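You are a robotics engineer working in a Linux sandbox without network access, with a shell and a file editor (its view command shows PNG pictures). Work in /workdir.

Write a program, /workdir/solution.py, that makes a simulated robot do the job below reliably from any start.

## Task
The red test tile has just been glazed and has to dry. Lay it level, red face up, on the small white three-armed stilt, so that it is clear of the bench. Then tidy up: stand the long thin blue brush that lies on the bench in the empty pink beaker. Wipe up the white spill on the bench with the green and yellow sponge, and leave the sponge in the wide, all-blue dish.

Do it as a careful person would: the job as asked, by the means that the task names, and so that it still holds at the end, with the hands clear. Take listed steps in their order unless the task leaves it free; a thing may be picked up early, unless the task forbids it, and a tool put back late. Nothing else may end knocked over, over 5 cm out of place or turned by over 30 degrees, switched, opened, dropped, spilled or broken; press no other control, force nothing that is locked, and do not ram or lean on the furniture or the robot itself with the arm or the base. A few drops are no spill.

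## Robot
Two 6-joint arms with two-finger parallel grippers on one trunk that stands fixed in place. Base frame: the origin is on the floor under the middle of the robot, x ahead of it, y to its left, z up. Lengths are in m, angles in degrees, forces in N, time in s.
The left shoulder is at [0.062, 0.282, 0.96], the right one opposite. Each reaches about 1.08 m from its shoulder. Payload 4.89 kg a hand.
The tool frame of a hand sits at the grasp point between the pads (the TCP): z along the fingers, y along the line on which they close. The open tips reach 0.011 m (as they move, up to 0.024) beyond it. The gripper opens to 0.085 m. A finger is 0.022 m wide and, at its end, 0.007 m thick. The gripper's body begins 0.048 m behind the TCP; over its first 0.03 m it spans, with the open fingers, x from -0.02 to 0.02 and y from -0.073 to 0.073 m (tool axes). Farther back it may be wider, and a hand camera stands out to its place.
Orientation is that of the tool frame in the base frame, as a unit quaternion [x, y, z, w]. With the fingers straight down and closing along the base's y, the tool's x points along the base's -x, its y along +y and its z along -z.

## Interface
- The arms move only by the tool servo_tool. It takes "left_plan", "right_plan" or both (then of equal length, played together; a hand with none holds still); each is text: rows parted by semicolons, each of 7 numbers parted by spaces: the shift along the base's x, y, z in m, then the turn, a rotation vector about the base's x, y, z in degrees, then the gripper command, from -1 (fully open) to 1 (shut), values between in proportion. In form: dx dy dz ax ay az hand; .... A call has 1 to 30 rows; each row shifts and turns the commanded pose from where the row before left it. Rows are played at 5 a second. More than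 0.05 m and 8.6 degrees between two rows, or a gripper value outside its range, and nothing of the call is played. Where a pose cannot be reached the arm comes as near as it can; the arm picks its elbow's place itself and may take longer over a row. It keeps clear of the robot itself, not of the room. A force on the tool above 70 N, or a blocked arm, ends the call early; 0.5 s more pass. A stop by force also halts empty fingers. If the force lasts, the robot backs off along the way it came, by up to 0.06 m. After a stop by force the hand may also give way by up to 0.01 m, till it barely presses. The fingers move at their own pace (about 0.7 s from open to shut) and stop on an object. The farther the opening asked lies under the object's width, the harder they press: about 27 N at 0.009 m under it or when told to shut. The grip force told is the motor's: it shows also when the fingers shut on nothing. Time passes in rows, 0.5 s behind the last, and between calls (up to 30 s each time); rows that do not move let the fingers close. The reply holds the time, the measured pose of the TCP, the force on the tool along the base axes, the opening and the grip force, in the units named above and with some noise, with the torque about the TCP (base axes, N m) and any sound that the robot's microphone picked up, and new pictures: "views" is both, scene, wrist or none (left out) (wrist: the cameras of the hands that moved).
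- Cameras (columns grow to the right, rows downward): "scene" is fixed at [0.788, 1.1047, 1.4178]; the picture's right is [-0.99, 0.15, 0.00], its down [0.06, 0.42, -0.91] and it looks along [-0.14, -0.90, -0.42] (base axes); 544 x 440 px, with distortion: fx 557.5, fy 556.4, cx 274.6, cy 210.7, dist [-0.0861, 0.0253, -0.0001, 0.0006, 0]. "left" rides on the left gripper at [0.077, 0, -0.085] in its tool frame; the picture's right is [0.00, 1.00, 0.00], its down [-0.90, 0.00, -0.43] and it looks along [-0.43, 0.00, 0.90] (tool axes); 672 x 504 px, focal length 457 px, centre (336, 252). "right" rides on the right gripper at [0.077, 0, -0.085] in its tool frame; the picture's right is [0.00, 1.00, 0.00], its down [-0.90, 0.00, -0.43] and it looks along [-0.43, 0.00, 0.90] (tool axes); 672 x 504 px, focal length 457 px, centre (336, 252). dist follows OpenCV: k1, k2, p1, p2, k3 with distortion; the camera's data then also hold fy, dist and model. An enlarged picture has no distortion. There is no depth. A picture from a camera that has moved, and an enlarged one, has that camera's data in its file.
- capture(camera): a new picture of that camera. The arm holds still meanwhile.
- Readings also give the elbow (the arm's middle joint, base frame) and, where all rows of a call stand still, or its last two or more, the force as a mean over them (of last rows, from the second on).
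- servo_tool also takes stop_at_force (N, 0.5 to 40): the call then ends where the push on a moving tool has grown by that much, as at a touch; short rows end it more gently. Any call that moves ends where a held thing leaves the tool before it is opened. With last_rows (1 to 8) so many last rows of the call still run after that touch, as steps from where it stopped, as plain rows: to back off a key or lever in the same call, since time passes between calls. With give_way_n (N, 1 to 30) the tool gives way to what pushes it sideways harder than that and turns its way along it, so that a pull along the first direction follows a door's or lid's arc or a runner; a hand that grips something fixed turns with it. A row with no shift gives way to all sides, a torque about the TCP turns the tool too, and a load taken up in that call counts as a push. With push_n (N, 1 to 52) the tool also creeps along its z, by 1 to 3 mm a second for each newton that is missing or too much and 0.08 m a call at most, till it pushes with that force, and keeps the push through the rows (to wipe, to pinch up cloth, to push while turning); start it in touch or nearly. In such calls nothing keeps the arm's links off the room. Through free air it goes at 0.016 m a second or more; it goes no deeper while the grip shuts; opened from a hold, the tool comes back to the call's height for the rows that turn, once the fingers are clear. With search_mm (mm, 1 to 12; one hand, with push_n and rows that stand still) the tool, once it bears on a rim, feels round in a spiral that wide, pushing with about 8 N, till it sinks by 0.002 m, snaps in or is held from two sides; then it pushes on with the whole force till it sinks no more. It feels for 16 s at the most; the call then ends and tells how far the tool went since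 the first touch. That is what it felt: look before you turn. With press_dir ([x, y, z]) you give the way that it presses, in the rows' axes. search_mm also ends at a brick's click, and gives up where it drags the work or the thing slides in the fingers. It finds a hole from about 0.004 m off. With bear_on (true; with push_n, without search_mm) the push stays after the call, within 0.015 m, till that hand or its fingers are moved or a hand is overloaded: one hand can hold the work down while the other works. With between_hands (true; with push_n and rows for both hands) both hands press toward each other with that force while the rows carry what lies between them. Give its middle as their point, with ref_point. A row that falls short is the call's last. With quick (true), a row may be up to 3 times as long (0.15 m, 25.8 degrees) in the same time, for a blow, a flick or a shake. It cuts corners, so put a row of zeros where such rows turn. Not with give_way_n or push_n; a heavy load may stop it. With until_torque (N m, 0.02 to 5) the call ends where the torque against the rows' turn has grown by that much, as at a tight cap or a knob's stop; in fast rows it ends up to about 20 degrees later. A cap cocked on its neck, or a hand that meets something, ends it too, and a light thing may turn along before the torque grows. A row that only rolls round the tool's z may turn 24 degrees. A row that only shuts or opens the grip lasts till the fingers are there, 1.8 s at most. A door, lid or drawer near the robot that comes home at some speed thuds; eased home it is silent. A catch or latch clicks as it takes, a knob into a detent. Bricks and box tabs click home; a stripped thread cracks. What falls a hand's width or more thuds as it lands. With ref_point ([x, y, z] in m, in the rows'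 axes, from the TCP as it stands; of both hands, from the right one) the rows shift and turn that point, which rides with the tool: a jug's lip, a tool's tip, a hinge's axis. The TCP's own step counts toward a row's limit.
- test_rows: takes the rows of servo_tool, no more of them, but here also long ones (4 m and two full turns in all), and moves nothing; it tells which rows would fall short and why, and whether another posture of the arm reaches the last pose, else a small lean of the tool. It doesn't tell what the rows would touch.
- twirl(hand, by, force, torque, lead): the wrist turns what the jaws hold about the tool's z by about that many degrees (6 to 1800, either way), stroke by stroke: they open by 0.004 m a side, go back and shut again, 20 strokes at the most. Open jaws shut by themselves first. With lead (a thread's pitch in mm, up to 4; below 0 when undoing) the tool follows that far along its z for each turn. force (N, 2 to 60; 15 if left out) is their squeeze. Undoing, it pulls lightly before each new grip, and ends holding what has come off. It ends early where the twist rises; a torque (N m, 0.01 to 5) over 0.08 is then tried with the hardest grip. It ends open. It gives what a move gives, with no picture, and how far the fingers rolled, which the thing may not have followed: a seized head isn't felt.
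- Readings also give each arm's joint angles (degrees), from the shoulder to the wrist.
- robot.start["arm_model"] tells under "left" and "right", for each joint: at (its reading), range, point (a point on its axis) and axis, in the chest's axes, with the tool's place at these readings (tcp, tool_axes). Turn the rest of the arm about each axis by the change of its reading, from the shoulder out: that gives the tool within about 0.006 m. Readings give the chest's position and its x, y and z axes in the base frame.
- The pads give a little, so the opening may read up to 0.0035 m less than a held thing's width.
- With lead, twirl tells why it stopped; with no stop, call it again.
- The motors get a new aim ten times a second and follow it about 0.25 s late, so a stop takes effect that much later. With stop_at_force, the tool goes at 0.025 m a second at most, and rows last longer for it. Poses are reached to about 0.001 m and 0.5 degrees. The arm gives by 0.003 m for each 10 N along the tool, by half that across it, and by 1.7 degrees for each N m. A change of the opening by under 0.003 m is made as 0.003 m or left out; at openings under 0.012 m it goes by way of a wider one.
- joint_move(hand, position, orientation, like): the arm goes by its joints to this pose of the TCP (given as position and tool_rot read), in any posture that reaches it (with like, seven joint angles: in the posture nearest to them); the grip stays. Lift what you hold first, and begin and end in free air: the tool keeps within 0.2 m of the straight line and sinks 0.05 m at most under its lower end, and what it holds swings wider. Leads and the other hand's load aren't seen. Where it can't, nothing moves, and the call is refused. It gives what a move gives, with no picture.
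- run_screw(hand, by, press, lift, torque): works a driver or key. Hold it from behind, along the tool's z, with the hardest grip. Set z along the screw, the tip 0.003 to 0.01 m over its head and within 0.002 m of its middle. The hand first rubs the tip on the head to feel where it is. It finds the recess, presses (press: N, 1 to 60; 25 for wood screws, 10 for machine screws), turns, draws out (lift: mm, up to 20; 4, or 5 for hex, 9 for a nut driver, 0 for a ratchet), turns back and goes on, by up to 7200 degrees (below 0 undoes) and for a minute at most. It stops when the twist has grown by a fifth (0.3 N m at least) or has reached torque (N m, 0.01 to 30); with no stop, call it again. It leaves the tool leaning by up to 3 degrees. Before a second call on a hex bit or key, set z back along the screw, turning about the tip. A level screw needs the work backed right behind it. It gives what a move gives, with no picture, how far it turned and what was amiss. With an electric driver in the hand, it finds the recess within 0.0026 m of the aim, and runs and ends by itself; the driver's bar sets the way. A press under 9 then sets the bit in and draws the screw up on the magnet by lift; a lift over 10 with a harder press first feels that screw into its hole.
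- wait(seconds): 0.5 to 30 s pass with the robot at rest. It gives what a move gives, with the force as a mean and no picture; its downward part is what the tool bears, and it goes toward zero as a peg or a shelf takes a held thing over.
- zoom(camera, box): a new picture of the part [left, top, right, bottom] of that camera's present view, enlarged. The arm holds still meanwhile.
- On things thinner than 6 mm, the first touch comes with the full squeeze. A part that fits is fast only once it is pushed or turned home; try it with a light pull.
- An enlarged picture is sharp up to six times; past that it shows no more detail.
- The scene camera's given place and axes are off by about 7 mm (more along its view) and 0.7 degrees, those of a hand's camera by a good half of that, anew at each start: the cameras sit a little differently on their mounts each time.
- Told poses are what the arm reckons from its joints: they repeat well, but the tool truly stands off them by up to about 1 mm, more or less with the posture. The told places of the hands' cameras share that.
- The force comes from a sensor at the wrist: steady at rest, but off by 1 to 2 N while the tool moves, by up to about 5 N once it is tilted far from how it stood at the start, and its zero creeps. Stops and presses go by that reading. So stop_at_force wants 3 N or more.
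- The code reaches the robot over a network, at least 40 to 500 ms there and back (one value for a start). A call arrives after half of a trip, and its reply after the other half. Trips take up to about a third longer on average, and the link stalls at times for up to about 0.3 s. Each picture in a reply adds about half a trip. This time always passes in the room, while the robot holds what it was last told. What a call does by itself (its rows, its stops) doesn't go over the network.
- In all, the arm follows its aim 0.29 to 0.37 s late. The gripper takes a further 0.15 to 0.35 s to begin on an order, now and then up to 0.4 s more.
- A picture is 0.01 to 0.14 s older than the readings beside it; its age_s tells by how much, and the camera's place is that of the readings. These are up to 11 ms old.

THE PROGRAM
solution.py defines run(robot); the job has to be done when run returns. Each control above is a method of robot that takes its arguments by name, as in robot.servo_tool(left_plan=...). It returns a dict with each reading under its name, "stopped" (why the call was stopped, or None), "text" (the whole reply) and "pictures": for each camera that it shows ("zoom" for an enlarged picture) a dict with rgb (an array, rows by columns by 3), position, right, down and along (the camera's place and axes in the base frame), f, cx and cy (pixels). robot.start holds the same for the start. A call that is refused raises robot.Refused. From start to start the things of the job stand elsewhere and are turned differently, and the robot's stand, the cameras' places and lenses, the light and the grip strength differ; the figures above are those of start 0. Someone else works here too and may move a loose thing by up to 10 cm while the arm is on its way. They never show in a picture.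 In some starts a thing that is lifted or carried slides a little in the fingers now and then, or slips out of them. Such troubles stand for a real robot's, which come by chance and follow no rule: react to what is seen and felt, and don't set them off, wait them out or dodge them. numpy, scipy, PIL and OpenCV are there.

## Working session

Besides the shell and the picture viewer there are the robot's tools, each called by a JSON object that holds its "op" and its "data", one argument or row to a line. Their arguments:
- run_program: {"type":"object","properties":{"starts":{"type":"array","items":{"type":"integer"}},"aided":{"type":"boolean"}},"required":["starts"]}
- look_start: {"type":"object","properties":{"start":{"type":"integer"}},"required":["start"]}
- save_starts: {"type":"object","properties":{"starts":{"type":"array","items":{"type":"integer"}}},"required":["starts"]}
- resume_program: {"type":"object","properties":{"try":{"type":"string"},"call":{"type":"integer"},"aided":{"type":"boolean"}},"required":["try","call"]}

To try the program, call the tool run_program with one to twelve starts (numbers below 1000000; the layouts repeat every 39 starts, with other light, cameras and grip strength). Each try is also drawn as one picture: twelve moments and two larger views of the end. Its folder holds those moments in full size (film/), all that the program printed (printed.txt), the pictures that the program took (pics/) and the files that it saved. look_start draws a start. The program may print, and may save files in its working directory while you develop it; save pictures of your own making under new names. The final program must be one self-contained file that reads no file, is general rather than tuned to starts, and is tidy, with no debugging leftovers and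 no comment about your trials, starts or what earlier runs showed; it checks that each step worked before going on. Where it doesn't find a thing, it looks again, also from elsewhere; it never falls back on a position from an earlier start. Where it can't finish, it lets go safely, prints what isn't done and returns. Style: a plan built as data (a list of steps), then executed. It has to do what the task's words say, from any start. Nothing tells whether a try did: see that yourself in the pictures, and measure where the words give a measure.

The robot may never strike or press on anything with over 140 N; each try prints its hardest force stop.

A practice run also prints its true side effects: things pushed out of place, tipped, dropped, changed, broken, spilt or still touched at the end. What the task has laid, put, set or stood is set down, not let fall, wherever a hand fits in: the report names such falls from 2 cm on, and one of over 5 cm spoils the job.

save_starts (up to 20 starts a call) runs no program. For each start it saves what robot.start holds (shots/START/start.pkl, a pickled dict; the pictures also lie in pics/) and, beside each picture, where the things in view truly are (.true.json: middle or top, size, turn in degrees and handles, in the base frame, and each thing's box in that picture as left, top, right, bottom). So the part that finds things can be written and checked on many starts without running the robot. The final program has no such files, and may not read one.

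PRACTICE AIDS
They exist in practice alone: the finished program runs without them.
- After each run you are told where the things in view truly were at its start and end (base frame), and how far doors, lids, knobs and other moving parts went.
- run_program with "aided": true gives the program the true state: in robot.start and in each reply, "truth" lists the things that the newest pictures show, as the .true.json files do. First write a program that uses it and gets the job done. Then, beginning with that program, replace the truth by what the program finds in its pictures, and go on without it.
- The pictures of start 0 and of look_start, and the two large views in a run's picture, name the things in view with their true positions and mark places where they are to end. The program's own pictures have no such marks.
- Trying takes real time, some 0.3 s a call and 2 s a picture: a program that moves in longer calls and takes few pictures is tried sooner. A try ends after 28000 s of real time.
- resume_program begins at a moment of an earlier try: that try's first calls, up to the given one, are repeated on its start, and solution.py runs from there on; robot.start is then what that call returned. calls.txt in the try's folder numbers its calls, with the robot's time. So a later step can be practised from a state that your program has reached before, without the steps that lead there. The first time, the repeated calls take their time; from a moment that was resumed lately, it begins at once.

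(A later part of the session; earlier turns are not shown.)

```bash
cd /workdir/dev; cat parts/20_vision.py
```

```text
# ---------------------------------------------------------------- seeing

WOOD = np.array([0.80, 0.66, 0.45], np.float32)


def ramp(value, low, high):
    return np.clip((value - low) / (high - low), 0, 1)


COLOURS = {
    "red": lambda r, g, b: ramp((r - np.maximum(g, b)) / r, 0.25, 0.65),
    "blue": lambda r, g, b: ramp((b - r) / (b + r + 0.05), 0.02, 0.34),
    "cool": lambda r, g, b: ramp((b - r) / (b + r + 0.05), -0.22, 0.12),
    "green": lambda r, g, b: ramp((g - np.maximum(r, b)) / (g + 0.03), -0.08, 0.20),
    "yellow": lambda r, g, b: ramp(1 - b / g, 0.40, 0.65) * ramp(g / r, 0.6, 0.75),
    "white": lambda r, g, b: ramp(b / r, 0.62, 0.86) * ramp(b / r, 1.5, 1.2) * ramp(b, 0.35, 0.55),
    "pink": lambda r, g, b: (ramp((r - g) / (np.abs(r - b) + 0.03), 0.36, 0.54)
                             * ramp(g / r, 0.3, 0.45) * ramp(b / r, 0.95, 0.8)),
    "light": lambda r, g, b: np.log(g + b) / 0.22,
}


class View:
    """One picture of a hand camera, with colours taken relative to the bench's wood."""

    def __init__(self, picture, tool, mount_error, in_the_way):
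        self.eye = picture["position"] + tool[:3, :3] @ mount_error
        self.axes = np.column_stack([picture[key] for key in ("right", "down", "along")])
        self.focal, self.centre = picture["f"], np.array([picture["cx"], picture["cy"]]) - 0.5
        rgb = cv2.GaussianBlur(picture["rgb"].astype(np.float32) / 255, (0, 0), 0.6) + 0.01
        self.hidden = np.zeros(rgb.shape[:2], np.uint8)
        points = located(tool, in_the_way[:, :3])
        depths = np.maximum((points - self.eye) @ self.axes[:, 2], 0.02)
        for pixel, radius in zip(self.project(points), in_the_way[:, 3] * self.focal / depths):
            cv2.circle(self.hidden, tuple(int(v) for v in pixel), int(radius * 1.1) + 2, 1, -1)
        r, g, b = np.moveaxis(rgb, -1, 0)
        woody = (r > 0.3) & (g > 0.7 * r) & (g < 1.02 * r) & (b > 0.35 * r) & (b < 0.9 * g)
        woody &= np.abs(self.cast(np.stack(np.indices(r.shape)[::-1], -1), BENCH) - self.eye).max(-1) < 0.8
        self.rgb = rgb * WOOD / (np.median(rgb[woody], 0) if woody.mean() > 0.05 else WOOD)
        self.maps = {}

    def lowered(self, height):
        """The same view with the bench's level raised, for things that lie on something."""
        view = copy(self)
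        view.eye = self.eye - height * UP
        return view

    def project(self, points):
        local = (points - self.eye) @ self.axes
        return self.centre + self.focal * local[..., :2] / np.maximum(local[..., 2:], 1e-3)

    def cast(self, pixels, height):
        """Where the rays through these pixels meet a level plane."""
        rays = (pixels - self.centre) / self.focal @ self.axes[:, :2].T + self.axes[:, 2]
        return self.eye + rays * (height - self.eye[2]) / np.minimum(rays[..., 2:], -1e-3)

    def sample(self, colour, points):
        """How much of a colour shows at points; NaN where unseen."""
        if colour not in self.maps:
            amount = COLOURS[colour](*np.moveaxis(self.rgb, -1, 0))
            self.maps[colour] = np.where(self.hidden, np.nan, amount).astype(np.float32)
        pixels = np.clip(self.project(points), -10, 10000).astype(np.float32)
        rows = pixels.reshape(-1, *pixels.shape[-2:])
        return cv2.remap(self.maps[colour], rows, None, cv2.INTER_LINEAR, borderValue=np.nan).reshape(points.shape[:-1])

    def plan_view(self, colour, area, height, cell):
        """A colour seen from above over area (x0, x1, y0, y1): the cells' points and amounts."""
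        x, y = np.meshgrid(np.arange(area[0], area[1], cell), np.arange(area[2], area[3], cell))
        points = np.dstack([x, y, np.full(x.shape, BENCH + height)])
        return points, self.sample(colour, points)

    def match(self, probes, frames):
        """How well probes fit in each of the frames (-1 to 1), and the share of them in sight."""
        fits, shares = [], []
        for probe in probes:
            more, less = located(frames, probe.more), located(frames, probe.less)
            if probe.skirt:
                facing = dot(less - more, self.eye - more)[..., None] > 0
                more, less = (points - facing * probe.skirt * UP for points in (more, less))
            contrast = np.clip(self.sample(probe.colour, more) - self.sample(probe.colour, less), -1, 1)
            fits.append(np.nan_to_num(contrast).mean(-1))
            shares.append(np.isfinite(contrast).mean(-1))
        weights = [probe.weight for probe in probes]
        return np.average(fits, 0, weights), np.average(shares, 0, weights)


@dataclass
class Probe:
    """Pairs of points on a thing, one with more of a colour than the other.

    skirt is how far the colour runs down those sides that face the camera.
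    """
    colour: str
    weight: float
    more: np.ndarray
    less: np.ndarray
    skirt: float = 0.0


def edge(colour, weight, points, outward, inside, outside=None, skirt=0.0):
    """A probe across an edge, with more of the colour inside than outside."""
    more = np.vstack([points - outward * depth for depth in inside])
    less = np.vstack([points + outward * depth for depth in outside or inside])
    return Probe(colour, weight, more, less, skirt)


def outline(corners, height, count, closed=True):
    """Points along an anticlockwise polygon, and the outward direction at each."""
    corners = np.column_stack([corners, np.full(len(corners), height)])
    sides = list(zip(corners, np.roll(corners, -1, 0)))[:None if closed else -1]
    points = np.vstack([line(a, b, count + 2)[1:-1] for a, b in sides])
    outward = np.repeat([np.cross(b - a, UP) / np.linalg.norm(b - a) for a, b in sides], count, 0)
    return points, outward


def rectangle(x0, x1, half):
    return [(x1, half), (x0, half), (x0, -half), (x1, -half)]


def circle(radius, height, count=24):
    outward = turn(2, np.arange(count) * 360 / count)[:, :, 0]
    return outward * radius + UP * height, outward


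def tile_probes():
    top = TILE[2]
    label = line((-0.022, -0.006, top), (-0.022, 0.006, top), 7)
    bare = outline(rectangle(-0.035, -0.010, 0.025), top, 5, closed=False)
    return [edge("red", 4, *outline(rectangle(-0.0105, 0.0345, 0.0243), top, 5), (0.0007, 0.002, 0.004)),
            edge("light", 1, *bare, (0.0015, 0.003)),
            Probe("light", 1, np.vstack([label + (0.007, 0, 0), label - (0.007, 0, 0)]), np.vstack([label, label]))]


def stilt_probes():
    arm = outline([(0.007, -0.0035), (0.030, -0.0035), (0.030, 0.0035), (0.007, 0.0035)],
                  STILT_HEIGHT, 3, closed=False)
    arms = [np.vstack([part @ turn(2, angle).T for angle in (0, 120, 240)]) for part in arm]
    return [edge("white", 1, *arms, (0.002, 0.0035), (0.003, 0.006)),
            edge("light", 1, *arms, (0.001, 0.002, 0.0035), (0.001, 0.002, 0.004))]


def brush_probes():
    """The blue handle runs from the -x end to the dark ferrule; the bristles are at +x."""
    def across(colour, weight, start, end, count):
        axis = np.tile(line((start, 0, BRUSH_RADIUS), (end, 0, BRUSH_RADIUS), count), (2, 1))
        outward = np.repeat([(0, 1, 0), (0, -1, 0)], count, 0)
        return edge(colour, weight, axis, outward, (0, -0.001), (0.007, 0.005))

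    ferrule = across("light", 1, 0.058, 0.076, 4)
    ends = np.array([(-0.1, 0, BRUSH_RADIUS), (0.053, 0, BRUSH_RADIUS)])
    return [across("cool", 3, -0.096, 0.049, 12), across("blue", 2, -0.07, 0.049, 8),
            edge("blue", 1, ends, np.array([(-1, 0, 0), (1, 0, 0)]), (0.001, 0.002, 0.004, 0.007, 0.012)),
            Probe("light", 1, ferrule.less, ferrule.more)]


def beaker_probes():
    rim = circle(BEAKER_RADIUS - 0.003, BEAKER_HEIGHT)
    return [edge("light", 3, *rim, (0.001, 0), (-0.004, -0.007)),
            edge("light", 1, *rim, (0,), (0.005,)),
            edge("pink", 2, *rim, (0.008, 0.025), (0.012, 0.025))]


def face_probes(colour, size, skirt=0.0):
    corners = rectangle(-size[0] / 2, size[0] / 2, size[1] / 2)
    return [edge(colour, 1, *outline(corners, size[2], 5), (0.001, 0.003, 0.007), skirt=skirt)]


def mirrored(*edges):
    """Points along edges (start, end, outward) and their mirror images in y, with directions."""
    sides = [np.array([1, side, 1]) for side in (-1, 1)]
    return (np.vstack([line(start, end, 6) * side for side in sides for start, end, _ in edges]),
            np.repeat([outward * side for side in sides for _, _, outward in edges], 6, 0))


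def extruder_probes():
    """The feet and the top plate of the blue stand, about the middle of its front edge."""
    feet = mirrored(((0.005, 0.081, 0.003), (0.08, 0.081, 0.003), (0, 1, 0)),
                    ((0, 0.056, 0.002), (0, 0.078, 0.002), (-1, 0, 0)),
                    ((0.003, 0.053, 0), (0.04, 0.053, 0), (0, -1, 0)))
    plate = mirrored(((0, 0.02, 0.107), (0, 0.045, 0.107), (0, 0, -1)),
                     ((0.03, 0.061, 0.118), (0.15, 0.061, 0.118), (0, 1, 0)))
    return [edge("cool", 2, *feet, (0.001, 0.003, 0.005), (0.001, 0.003, 0.008)),
            edge("blue", 1, *plate, (0.001, 0.003, 0.006))]


@dataclass
class Shape:
    """How a thing looks: a patch of colour to seed the search, and probes to confirm it."""
    probes: list
    colour: str
    height: float
    patch: float
    yaws: tuple = (0,)
    along: tuple = (-0.004, 0, 0.004)
    across: tuple = (-0.004, 0, 0.004)
    width: float = 0.25
    enough: float = 0.5


WIDE = tuple(np.arange(-0.03, 0.031, 0.003))
SHAPES = {
    "tile": Shape(tile_probes(), "red", TILE[2], 0.018, range(0, 360, 10), (-0.016, -0.012, -0.008), enough=0.55),
    "stilt": Shape(stilt_probes(), "white", STILT_HEIGHT, 0.007, range(0, 120, 8), width=0.022, enough=0.6),
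    "brush": Shape(brush_probes(), "cool", BRUSH_RADIUS, 0.002, range(0, 360, 2),
                   tuple(np.arange(-0.04, 0.091, 0.01)), (0,), width=0.016, enough=0.6),
    "beaker": Shape(beaker_probes(), "pink", BEAKER_HEIGHT, 0.025, along=WIDE, across=WIDE, enough=0.45),
    "sponge": Shape(face_probes("green", SPONGE, skirt=0.007), "green", SPONGE[2], 0.022,
                    range(0, 180, 10), WIDE[6:15:2], WIDE[6:15:2]),
    "dish": Shape([edge("blue", 1, *circle(DISH_RADIUS - 0.002, DISH_HEIGHT), (0.001, 0.003, 0.008))],
                  "blue", DISH_HEIGHT, 0.045, along=WIDE, across=WIDE, enough=0.4),
    "pan": Shape([edge("blue", 1, *circle(0.024, 0.02), (0.001, 0.003, 0.006))], "blue", 0.02, 0.016),
    "plaque": Shape(face_probes("cool", (0.058, 0.058, 0.004)), "cool", 0.004, 0.022, range(0, 90, 10), enough=0.45),
    "spill": Shape([Probe("white", 1, circle(0.036, 0)[0], circle(0.068, 0)[0]),
                    Probe("white", 1, circle(0.028, 0)[0], circle(0.06, 0)[0])], "white", 0, 0.03, enough=0.4),
    "extruder": Shape(extruder_probes(), "blue", 0, 0.02, along=tuple(np.arange(-0.25, 0.02, 0.005)),
                      across=tuple(np.arange(-0.12, 0.121, 0.005)), enough=0.35),
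}


def find(shape, view, area, seeds=10):
    """The place in area (x0, x1, y0, y1) where a shape fits a view best, and its score."""
    cell = float(np.clip(shape.patch / 3, 0.0015, 0.005))
    points, amount = view.plan_view(shape.colour, area, shape.height, cell)
    amount = np.nan_to_num(amount)
    patch = shape.patch / cell
    amount = cv2.morphologyEx(amount, cv2.MORPH_TOPHAT, np.ones((int(shape.width / cell),) * 2, np.uint8))
    blobs = cv2.GaussianBlur(amount, (0, 0), patch) - cv2.GaussianBlur(amount, (0, 0), 2.5 * patch)
    peaks = (blobs == ndimage.maximum_filter(blobs, int(0.03 / cell))) & (blobs > 0.04)
    offsets = grid(shape.along, shape.across, shape.yaws)
    offsets[:, :2] = (turn(2, offsets[:, 2])[:, :2, :2] @ offsets[:, :2, None])[..., 0]

    best = None, 0.0
    for seed in points[peaks][np.argsort(-blobs[peaks])[:seeds]]:
        places = offsets + (seed[0], seed[1], 0)
        for start in places[np.argsort(-view.match(shape.probes, bench_frame(places))[0])[:3]]:
            fit = refit(shape, view, start)
            if fit[1] > best[1] and area[0] < fit[0][0] < area[1] and area[2] < fit[0][1] < area[3]:
                best = fit
    return best


def refit(shape, view, place):
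    """The best place for a shape close to the given one, and its score."""
    return climb(lambda places: view.match(shape.probes, bench_frame(places))[0],
                 place, (0.004, 0.004, 4 if len(shape.yaws) > 1 else 0), rounds=5)


def fit_in_space(shape, views, guess, pivot, steps):
    """The best frame for a shape near a guess, and its score.

    steps tells along and about which of the pivot frame's axes the shape is free to move.
    """
    def frames(moves):
        axes = Rotation.from_rotvec(moves[..., 3:], degrees=True).as_matrix()
        return pivot @ frame(axes, moves[..., :3]) @ np.linalg.inv(pivot) @ guess

    move, score = climb(lambda moves: np.mean([view.match(shape.probes, frames(moves))[0] for view in views], 0),
                        np.zeros(6), steps, rounds=5)
    return frames(move), score


def mount_error(pictures, tool):
    """How far a hand camera sits from its told place, from where its open fingers show."""
    bright = np.max([picture["rgb"].max(-1) for picture in pictures], 0).astype(np.float32)
    bright = np.log(cv2.GaussianBlur(bright, (0, 0), 1.0) + 20)
    picture = pictures[-1]
    axes = tool[:3, :3].T @ np.column_stack([picture[key] for key in ("right", "down", "along")])
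    eye = (picture["position"] - tool[:3, 3]) @ tool[:3, :3]
    half, tip = OPEN / 2, tip_reach(OPEN)
    fingers = mirrored(((0.011, half + 0.002, tip), (0.011, half + 0.006, tip), (0, 0, 1)),
                       ((0.007, half, tip), (-0.007, half, tip), (0, -1, 0)),
                       ((-0.011, half, tip - 0.004), (-0.011, half, tip - 0.02), (0, -1, 0)))
    outline_probe = edge("light", 1, *fingers, (0.0002, 0.0005, 0.001))

    def score(errors):
        def level(points):
            local = (points - eye - errors[:, None]) @ axes
            pixels = (picture["cx"] - 0.5, picture["cy"] - 0.5) + picture["f"] * local[..., :2] / local[..., 2:]
            return cv2.remap(bright, pixels.astype(np.float32), None, cv2.INTER_LINEAR)
        return np.clip(level(outline_probe.less) - level(outline_probe.more), -0.6, 0.6).mean(-1)

    errors = grid(*[np.arange(-0.011, 0.0111, 0.001)] * 3)
    error, fit = climb(score, errors[np.argmax(score(errors))], [0.0005] * 3, rounds=3)
    return error if fit > 0.3 else np.zeros(3)
```

```bash
cd /workdir/dev; cat parts/30_world.py parts/40_arm.py
```

```text
# ---------------------------------------------------------------- the workshop

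def block(x0, x1, y0, y1, top, bottom=0.0):
    """A solid is (x, y, yaw, half length, half width, corner radius, bottom, top)."""
    return ((x0 + x1) / 2, (y0 + y1) / 2, 0, (x1 - x0) / 2, (y1 - y0) / 2, 0, bottom, top)


def post(x, y, radius, top, bottom=0.0):
    return (x, y, 0, 0, 0, radius, bottom, top)


def lever(foot, tip, y, radius):
    """A rod that leans from foot (x, height) to tip, as a stack of posts."""
    ends = line(foot, tip, 7)
    return [post((a[0] + b[0]) / 2, y, radius, b[1], a[1]) for a, b in zip(ends, ends[1:])]


# The fittings of the bench, measured from the middle of the extruder's front edge.
FITTINGS = np.array([
    # extruder
    block(0, 0.203, -0.082, 0.082, 0.006), block(0, 0.203, -0.061, 0.061, 0.12),
    block(0.01, 0.195, -0.035, 0.035, 0.215), block(0.045, 0.195, -0.03, 0.03, 0.335),
    post(0.07, 0, 0.012, 0.385), *lever((0.105, 0.29), (0.01, 0.58), -0.043, 0.02),
    # tile press
    block(-0.005, 0.195, 0.195, 0.365, 0.017), block(0.013, 0.136, 0.218, 0.342, 0.033),
    post(0.162, 0.223, 0.015, 0.21), post(0.162, 0.337, 0.015, 0.21),
    block(0.038, 0.113, 0.23, 0.33, 0.105, 0.088), block(0.045, 0.145, 0.252, 0.308, 0.21, 0.145),
    block(0.142, 0.182, 0.205, 0.355, 0.21, 0.155), post(0.075, 0.28, 0.011, 0.26),
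    *lever((0.11, 0.162), (0.025, 0.475), 0.238, 0.018),
    # banding wheel, pug mill, wedging slab with its lumps and jars, clay scraps, back board
    post(0.08, 0.55, 0.08, 0.085), post(0.08, 0.55, 0.112, 0.085, 0.05),
    block(-0.02, 0.19, -0.8, -0.223, 0.045), block(-0.03, 0.27, -0.9, -0.37, 0.35),
    block(-0.335, 0.27, 0.72, 1.2, 0.022), block(-0.3, 0.27, 0.81, 1.2, 0.14),
    post(-0.31, -0.37, 0.035, 0.06), post(-0.24, -0.47, 0.045, 0.06), block(-0.16, -0.05, -0.54, -0.42, 0.06),
    block(0.27, 0.4, -1.2, 1.2, 0.17),
])
WORK_AREA = np.array([-0.42, 0.24, -0.44, 0.75])
BENCH_TOP = block(0.25, 2, -2, 2, 0, -BENCH)
BODIES = {
    "tile": block(-0.035, 0.035, -0.025, 0.025, 0.018),
    "stilt": post(0, 0, 0.031, STILT_HEIGHT),
    "brush": block(-0.1, 0.1, -0.004, 0.004, 0.008),
    "beaker": post(0, 0, BEAKER_RADIUS, BEAKER_HEIGHT),
    "sponge": block(-0.045, 0.045, -0.03, 0.03, SPONGE[2]),
    "dish": post(0, 0, DISH_RADIUS, DISH_HEIGHT),
    "pan": post(0, 0, 0.031, 0.022),
    "spill": post(0, 0, 0.055, 0.0005),
    "plaque": block(-0.033, 0.033, -0.033, 0.033, 0.015),
}
STANDING_BRUSH = post(0, 0, 0.09, 0.2, 0.1)
SEATS = {"tile": ("stilt", STILT_HEIGHT), "sponge": ("dish", DISH_FLOOR)}


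def distance(points, solids):
    """From each point to the nearest of the solids; below zero inside one."""
    x, y, yaw, half_x, half_y, radius, bottom, top = np.array(solids, np.float32).T
    points = points.astype(np.float32)
    dx, dy, height = points[..., 0, None] - x, points[..., 1, None] - y, points[..., 2, None] - BENCH
    cos, sin = np.cos(np.radians(yaw)), np.sin(np.radians(yaw))
    u, v = np.abs(dx * cos + dy * sin) - half_x, np.abs(dy * cos - dx * sin) - half_y

    def beyond(a, b):
        return np.sqrt(np.maximum(a, 0) ** 2 + np.maximum(b, 0) ** 2) + np.minimum(np.maximum(a, b), 0)

    return beyond(beyond(u, v) - radius, np.maximum(bottom - height, height - top)).min(-1)


class World:
    """What is known of the bench: where the extruder stands, and where the loose things lie."""

    def __init__(self):
        self.anchor = None
        self.places = {}
        self.bodies = dict(BODIES)

    @property
    def area(self):
        return WORK_AREA + np.repeat(self.anchor[:2], 2)

    def over_bench(self, poses):
        return poses[..., 0] > self.area[0] + 0.06

    def seat(self, name):
        """What a thing lies on, and how high above the bench."""
        base, height = SEATS.get(name, (None, 0))
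        if base in self.places and name in self.places and apart(self.places[name], self.places[base]) < 0.04:
            return base, height
        return "bench", 0.0

    def frame(self, name):
        return bench_frame(self.places[name], self.seat(name)[1])

    def fittings(self):
        return [] if self.anchor is None else list(FITTINGS + np.pad(self.anchor[:2], (0, 6)))

    def things(self, without=()):
        return [(*place, *self.bodies[name][3:]) for name, place in self.places.items() if name not in without]

    def solids(self, without=()):
        return self.fittings() + self.things(without) + ([] if "bench" in without else [BENCH_TOP])

    def clearance(self, linkage, poses, front, touching=()):
        """The free room round an arm at each pose; below zero where it can't be there.

        front holds the balls of the fingers and their load, which may meet what is in touching.
        """
        shape, poses = poses.shape[:-1], poses.reshape(-1, 6)
        slack, links = linkage.posture(poses)
        room = 0.006 + 0.002 * slack
        for parts, without in ((moved_balls(hand_frame(poses), front), touching), (links, ())):
            rows = room > -0.01
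            gaps = distance(parts[rows, :, :3], self.solids(without)) - parts[rows, :, 3]
            room[rows] = np.minimum(room[rows], gaps.min(-1))
        return room.reshape(shape)

    def route(self, linkage, start, goal, front, loaded):
        """Poses to go through from start to goal, on a short way that keeps its distance."""
        nodes = [start, goal]
        for end in (start, goal):
            for via in (shifted(end, 0.05 * UP), shifted(end, 0.14 * UP), backed(end, 0.08), backed(end, 0.2)):
                nodes += [via, shifted(via, (-0.15, 0, 0)), np.array([*via[:3], *(start + goal - end)[3:]])]
        random = np.random.default_rng(0)
        nodes = np.vstack([nodes, shifted(line(start, goal, 120), (-0.06, 0, 0.06))
                           + random.normal(size=(120, 6)) * (0.1, 0.08, 0.06, 40, 20, 4)])
        room = self.clearance(linkage, nodes, front)
        usable = (room > 0.012) & (self.over_bench(nodes) if loaded else True)
        usable[:2] = True
        nodes, room = nodes[usable], room[usable]
        costs = travel_cost(nodes[:, None], nodes) + 0.05
        tried = set()
        while len(tried) < 1500:
            lengths, before = dijkstra(costs, indices=0, return_predecessors=True)
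            if np.isinf(lengths[1]):
                break
            path = [1]
            while path[0]:
                path.insert(0, before[path[0]])
            untried = [leg for leg in zip(path, path[1:]) if leg not in tried]
            if not untried:
                return nodes[path[1:]]
            for a, b in untried:
                tried.add((a, b))
                along = self.clearance(linkage, line(nodes[a], nodes[b], int(costs[a, b] / 0.012)), front)
                passable = along.min() >= min(room[a], room[b], 0.012) - 0.002
                costs[a, b] *= 1 + 60 * np.maximum(0.04 - along, 0).mean() if passable else np.inf
        raise Trouble("there is no free way for the arm")


def travel_cost(a, b):
    return np.linalg.norm((np.asarray(a) - b) * (1, 1, 1, 0.002, 0.004, 0.004), axis=-1)


# ---------------------------------------------------------------- moving an arm

@dataclass
class Load:
    """A held thing: its frame in the tool's, and the opening read when it was gripped."""
    name: str
    frame: np.ndarray
    width: float


class Arm:
    def __init__(self, robot, name):
        self.robot, self.name = robot, name
        self.linkage = Linkage(1 if name == "left" else -1)
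        self.opening, self.load, self.mount_error = OPEN, None, np.zeros(3)
        self.read(robot.start)

    def read(self, reply):
        """Take in a reply's readings; gives why the call was stopped, if it was."""
        axes = Rotation.from_quat(reply[f"{self.name}_tool_rot"]).as_matrix()
        self.frame = frame(axes, reply[f"{self.name}_position"])
        self.pose = self.linkage.poses(self.frame)
        self.width = reply[f"{self.name}_grip_width"]
        self.squeeze = reply[f"{self.name}_finger_force"]
        self.force = np.array(reply[f"{self.name}_contact_force"])
        return reply["stopped"]

    @property
    def front(self):
        return front_balls(self.width, self.load)

    @property
    def holding(self):
        if self.load is None:
            return False
        return self.squeeze > 1.5 if self.load.name == "sponge" else self.width > max(self.load.width - 0.004, 0.003)

    def play(self, poses, **options):
        frames = hand_frame(np.vstack([self.pose, poses]))
        turns = Rotation.from_matrix(frames[1:, :3, :3] @ np.swapaxes(frames[:-1, :3, :3], 1, 2))
        rows = np.column_stack([np.diff(frames[:, :3, 3], axis=0), turns.as_rotvec(degrees=True),
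                                np.full(len(poses), 1 - 2 * self.opening / OPEN)])
        plan = ";".join(" ".join(f"{value:.5f}" for value in row) for row in rows)
        try:
            return self.read(self.robot.servo_tool(**{f"{self.name}_plan": plan}, **options))
        except self.robot.Refused as refusal:
            raise Trouble(f"a move was refused ({refusal})") from refusal

    def glide(self, goal, stride, **options):
        """Go straight to a pose by so much a row; gives why the arm stopped, if it did."""
        for _ in range(20):
            way = np.abs(goal - self.pose)
            count = int(max(np.linalg.norm(way[:3]) / stride, way[3:].sum() / min(250 * stride, 8))) + 1
            stopped = self.play(line(self.pose, goal, count + 1)[1:31], **options)
            if stopped or count <= 30:
                return stopped
        return "it makes no headway"

    def move(self, goal, stride=None, **options):
        stopped = self.glide(goal, stride or (0.022 if self.load else 0.04), **options)
        if stopped or travel_cost(self.pose, goal) > 0.015:
            raise Trouble(f"the {self.name} hand did not get to its pose ({stopped or 'it fell short'})")

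    def touch(self, goal, force=4, stride=0.0015):
        """Creep toward a pose till the hand meets something; tells whether it did."""
        stopped = self.glide(goal, stride, stop_at_force=force)
        if stopped and "force" not in stopped:
            raise Trouble(f"the {self.name} hand was stopped ({stopped})")
        return bool(stopped)

    def set_opening(self, opening):
        if opening != self.opening:
            self.opening = opening
            self.play([self.pose] * 3)

    def picture(self):
        self.read(self.robot.wait(seconds=0.5))
        return self.robot.capture(camera=self.name)["pictures"][self.name]

    def view(self, of_load=False):
        picture = self.picture()
        return View(picture, self.frame, self.mount_error, finger_balls(self.width) if of_load else self.front)


def front_balls(opening, load=None):
    """Balls that fill the fingers and what they hold, in the tool frame."""
    carried = [moved_balls(load.frame, LOAD_BALLS[load.name])] if load else []
    return np.vstack([finger_balls(opening), *carried])
```

```bash
cd /workdir/dev; cat parts/50_choose.py
```

```text
# ---------------------------------------------------------------- choosing grips and viewpoints

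@dataclass
class Handling:
    """How a thing is gripped: the openings before, on and asked of it, and the tips' height."""
    approach: float
    width: float
    asked: float
    top: float
    tip_height: float
    yaws: tuple
    pitches: tuple
    along: tuple = (0,)
    rolls: tuple = (0,)
    cost: float = 0.0


TILE_PITCHES = (0, -10, 10, -20, 20, -30, 30)
HANDLINGS = {
    "tile": [Handling(0.070, TILE[1], 0, TILE[2], 0.0012, (0, 180), TILE_PITCHES),
             Handling(OPEN, TILE[0], 0, TILE[2], 0.0012, (90, 270), TILE_PITCHES, cost=0.006)],
    "brush": [Handling(0.026, 0.007, 0, 0.007, 0.0006, (0, 180), TILE_PITCHES, (0.036, 0.026), (0, -7, 7)),
              Handling(0.02, 0.007, 0, 0.007, 0.0004, (0, 180), TILE_PITCHES, (0, -0.03, -0.055, -0.076, 0.05),
                       (0, -7, 7, -13, 13), cost=0.01)],
    "sponge": [Handling(0.078, 0.046, 0.040, SPONGE[2], 0.010, (0, 180), tuple(range(-40, 41, 10)), (0, -0.01, 0.01))],
}


@dataclass
class Grip:
    """A tool frame in the frame of the thing that it grips."""
    handling: Handling
    frame: np.ndarray
    cost: float

    @property
    def standoff(self):
        """How far the hand is drawn back when its tips are just clear of the thing."""
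        return (self.handling.top - self.handling.tip_height + 0.016) / -self.frame[2, 2]


def grips_on(name):
    """The ways to grip a thing, with the pads' bearing part where it is meant to be."""
    grips = []
    for handling in HANDLINGS[name]:
        pad = pad_points(handling.width)
        for yaw, pitch, roll, along in grid(handling.yaws, handling.pitches, handling.rolls, handling.along):
            tool = hand_frame((0, 0, 0, yaw, pitch, roll))
            tool[2, 3] = handling.tip_height - located(tool, tip_corners(handling.width))[:, 2].min()
            points = located(tool, pad)
            tool[:2, 3] = (along, 0) - points[points[:, 2] < handling.top, :2].mean(0)
            cost = (handling.cost + 0.001 * abs(roll) + 0.3 * abs(along - handling.along[0])
                    + 0.0001 * abs(pitch) + 0.008 * (pitch / max(handling.pitches)) ** 2)
            grips.append(Grip(handling, tool, cost))
    return grips


@dataclass
class Goal:
    """The frames at which a thing may be put on a base, and how far the hand comes down and draws back."""
    frames: np.ndarray
    base: str
    hover: float
    retreat: float = 0.05


YAWS = np.arange(-180, 180, 15)
LEAST_ROOM, AMPLE_ROOM = 0.005, 0.025


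def goal_at(base, place):
    """Where the thing that belongs on or in base has to get, given the base's place."""
    places = grid(place[:1], place[1:2], YAWS)
    if base == "beaker":
        lean = frame(turn(1, -70), (-0.014, 0, 0.002)) @ frame(turn(0, (0, -25, 25)))
        standing = lean @ frame(origin=(BRUSH_LENGTH / 2, 0, -BRUSH_RADIUS))
        return Goal((bench_frame(places, BEAKER_FLOOR)[:, None] @ standing).reshape(-1, 4, 4), base, 0.125, 0.14)
    height, hover = {"stilt": (STILT_HEIGHT, 0.015), "dish": (DISH_FLOOR, 0.035)}.get(base, (0, 0.02))
    return Goal(bench_frame(places, height), base, hover)


def room_to_grip(world, arm, name, grip):
    """The pose for a grip, and the free room on the way in to it."""
    pose = arm.linkage.poses(world.frame(name) @ grip.frame)
    way = line(pose, backed(pose, grip.standoff + 0.015), 4)
    front = finger_balls(grip.handling.approach)
    return pose, world.clearance(arm.linkage, way, front, (name, world.seat(name)[0], "bench", "spill")).min()


def room_to_put(world, arm, load, goal):
    """The poses that put a load at a goal's frames, and the free room on the way down to each."""
    poses = arm.linkage.poses(goal.frames @ np.linalg.inv(load.frame))
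    ways = np.stack([shifted(poses, share * goal.hover * UP) for share in (0, 0.5, 1)]
                    + [backed(poses, share * goal.retreat) for share in (0.5, 1)], 1)
    front = np.vstack([front_balls(load.width, load), finger_balls(load.width + 0.025)])
    room = world.clearance(arm.linkage, ways, front, (load.name, goal.base, "bench", "spill")).min(1)
    if goal.base == "beaker":
        room = np.minimum(room, 2 * (poses[:, 2] - BENCH - BEAKER_HEIGHT - 0.008))
    return poses, room


def best_grip(world, arms, name, goals):
    """The arm and grip with the most room, both where the thing lies and at all its goals."""
    options = [(room_to_grip(world, arm, name, grip), arm, grip) for arm in arms for grip in grips_on(name)]
    options = [(min(room, AMPLE_ROOM), grip.cost + 0.004 * travel_cost(pose, arm.pose), arm, grip)
               for (pose, room), arm, grip in options if room > LEAST_ROOM]
    best, best_merit = None, -np.inf
    for room, cost, arm, grip in sorted(options, key=lambda option: option[1] - option[0]):
        if room - cost <= best_merit:
            break
        load = Load(name, np.linalg.inv(grip.frame), grip.handling.width)
        room = min([room] + [room_to_put(world, arm, load, goal)[1].max() for goal in goals])
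        if room > LEAST_ROOM and room - cost > best_merit:
            best, best_merit = (arm, grip), room - cost
    return best


def pinches_on(name):
    """Rough holds that do for drawing a soft thing along the bench: tool frames in its frame, and their costs.

    The tips are down at the bench, so that the thing can't roll out under them.
    """
    skews, pitches, rolls, alongs, asides, ends = grid(
        np.arange(-45, 46, 7.5), np.arange(-60, 61, 7.5), np.arange(-18, 19, 6),
        (0, -0.01, 0.01, -0.02, 0.02), (0, -0.007, 0.007), (0, 180)).T
    tools = hand_frame(np.column_stack([np.zeros((len(skews), 3)), skews + ends, pitches, rolls]))
    tips = np.vstack([tip_corners(opening) for opening in (OPEN, 0.06, 0.04, 0.02)])
    tools[:, 2, 3] = 0.002 - located(tools, tips)[..., 2].min(1)
    pads = located(tools, pad_points(0.03)[::7])
    bearing = pads[..., 2:] < BODIES[name][-1]
    tools[:, :2, 3] = np.column_stack([alongs, asides]) - (pads[..., :2] * bearing).sum(1) / bearing.sum(1)
    fingers = moved_balls(frame(origin=BENCH * UP) @ tools, finger_balls(OPEN))
    gaps = (distance(fingers[..., :3], [BODIES[name]]) - fingers[..., 3]).min(1)
    costs = (0.0001 * (np.abs(skews) + np.abs(pitches)) + 0.0003 * np.abs(rolls)
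             + 0.2 * (np.abs(alongs) + np.abs(asides)) + np.maximum(0.003 - gaps, 0))
    return tools[gaps > -0.002], costs[gaps > -0.002]


def ways_out(world, name):
    """Shifts that take a thing along the bench into the open, the best first."""
    place = world.places[name]
    lengths, bearings = grid(np.arange(0.12, 0.33, 0.04), np.arange(110, 251, 5)).T
    shifts = lengths[:, None] * turn(2, bearings)[..., 0]
    lying = moved_balls(bench_frame(place), LOAD_BALLS[name])
    swept = lying[:, :3] + np.linspace(0.15, 1, 10)[:, None, None, None] * shifts[:, None]
    gaps = (np.minimum(distance(swept, world.fittings()) + 0.012, distance(swept, world.things((name,))) - 0.012)
            - lying[:, 3]).min(-1)
    merits = np.minimum(gaps[-1], 0.06) + 3 * np.minimum(gaps.min(0), 0.02) - 0.1 * apart(place + shifts, (0.6, -0.1))
    return [shifts[i] for i in np.argsort(-merits) if gaps[:, i].min() > min(0, gaps[0].max() - 0.004)]


def best_pull(world, arms, name):
    """An arm and its poses for drawing a soft thing out: before the pinch, at it and at the end."""
    def room_at(arm, poses):
        return world.clearance(arm.linkage, poses, finger_balls(OPEN), (name, "bench", "spill"))

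    tools, costs = pinches_on(name)
    options = []
    for arm in arms:
        poses = arm.linkage.poses(world.frame(name) @ tools)
        entries = backed(poses, 0.04 / -tools[:, 2, 2, None])
        room = np.full(len(poses), 0.018)
        for share in (0, 0.5, 1):
            rows = room > LEAST_ROOM
            room[rows] = np.minimum(room[rows], room_at(arm, (poses + share * (entries - poses))[rows]))
        merits = 2 * room - costs - 0.002 * travel_cost(poses, arm.pose)
        options += [(merits[i], room[i], arm, entries[i], poses[i]) for i in np.flatnonzero(room > LEAST_ROOM)]
    shifts = ways_out(world, name)
    for _, room, arm, entry, pose in sorted(options, key=lambda option: -option[0])[:100]:
        for shift in shifts:
            if room_at(arm, line(pose, shifted(pose, shift), 16)).min() > max(0.75 * room, LEAST_ROOM):
                return arm, entry, pose, shifted(pose, shift)
    raise Trouble(f"the {name} is out of reach")


def open_place(world, name, near):
    """A place on the bench for a thing, near a point and well clear of everything else."""
    x0, x1, y0, y1 = world.area
    places = grid(np.arange(x0 + 0.13, x1, 0.02), np.arange(y0, y1, 0.02), (0,))
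    gaps = distance(places + BENCH * UP, world.solids((name, "bench")))
    return places[np.argmax(np.minimum(gaps, BODIES[name][3] + 0.055) - 0.15 * apart(places, near))]


def best_viewpoint(world, arm, points, reach, subject=None, near=None, attitudes=None, unlike=()):
    """The pose from which an arm's camera sees points best from about reach away, and its merit.

    The pose keeps close to near, if given, and looks from another side than the eyes in unlike.
    """
    if attitudes is None:
        attitudes = grid(YAWS[::2], (-25, -10, 5, 20, 35), (0,))
    aims = grid((6, 15, 24), (0, -12, 12, -24, 24) if arm.load else (0,), reach * np.array([1, 1.25, 1.6]))
    targets = CAMERA_AT + (turn(1, -aims[:, 0]) @ turn(0, aims[:, 1]))[..., 2] * aims[:, 2:]
    axes = hand_frame(np.pad(attitudes, ((0, 0), (3, 0))))[:, None, :3, :3]
    frames = frame(axes, points.mean(0) - (axes @ targets[..., None])[..., 0]).reshape(-1, 4, 4)
    poses = arm.linkage.poses(frames)
    room = world.clearance(arm.linkage, poses, arm.front)
    usable = (room > 0.012) & (world.over_bench(poses) if arm.load else True)
    if not usable.any():
        return None, -np.inf
    frames, poses, room = frames[usable], poses[usable], room[usable]
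    rays = located(np.linalg.inv(frames), points) - CAMERA_AT
    right, down, along = np.moveaxis(rays @ CAMERA_AXES, -1, 0)
    seen = (np.abs(right) < 0.68 * along) & (np.abs(down) < 0.5 * along)
    front = arm.front[:, :3] - CAMERA_AT
    passing = dot(front, front) - (rays @ front.T) ** 2 / dot(rays, rays)[..., None]
    seen &= (passing > (1.2 * arm.front[:, 3]) ** 2).all(-1)
    eyes = located(frames, CAMERA_AT[None])
    solids = world.solids((subject, "bench", "spill"))
    seen &= np.all([distance(points + share * (eyes - points), solids) > 0.003
                    for share in (0.05, 0.12, 0.2, 0.3, 0.4, 0.5, 0.6, 0.75)], 0)
    sights = eyes[:, 0] - points.mean(0)
    lengths = np.linalg.norm(sights, axis=1)
    merit = (2.5 * seen.mean(1) + 4 * np.minimum(room, 0.05) - 0.25 * lengths / reach + 0.6 * sights[:, 2] / lengths
             - (0.4 * travel_cost(poses, arm.pose) if near is None else 0.6 * travel_cost(poses, near)))
    for eye in unlike:
        earlier = (eye - points.mean(0)) / np.linalg.norm(eye - points.mean(0))
        merit -= 0.5 * ramp(sights @ earlier / lengths, 0.75, 1)
    return poses[np.argmax(merit)], merit.max()


def wiping_way(world, arm, stain, overshoot):
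    """Poses that take the held sponge to and fro over the stained points, and their free room."""
    options = []
    for yaw in YAWS:
        turned = bench_frame((*stain.mean(0)[:2], yaw))
        local = located(np.linalg.inv(turned), stain)[:, :2]
        inset = np.array(SPONGE[:2]) / 2 - (overshoot, 0.03 + overshoot / 2)
        low, high = local.min(0) + inset, local.max(0) - inset
        low, high = np.minimum(low, (low + high) / 2), np.maximum(high, (low + high) / 2)
        lanes = np.linspace(low[0], high[0], int((high[0] - low[0]) / 0.03) + 2)
        corners = [(x, y, 0) for x in lanes for y in (low[1], high[1], low[1])]
        poses = arm.linkage.poses(turned @ frame(origin=corners) @ np.linalg.inv(arm.load.frame))
        way = np.vstack([line(a, b, 4) for a, b in zip(poses, poses[1:])])
        room = world.clearance(arm.linkage, way, arm.front, ("bench", "spill")).min()
        options.append((min(room, 0.04) - 0.02 * travel_cost(poses[0], arm.pose), poses, room))
    return max(options, key=lambda option: option[0])[1:]
```

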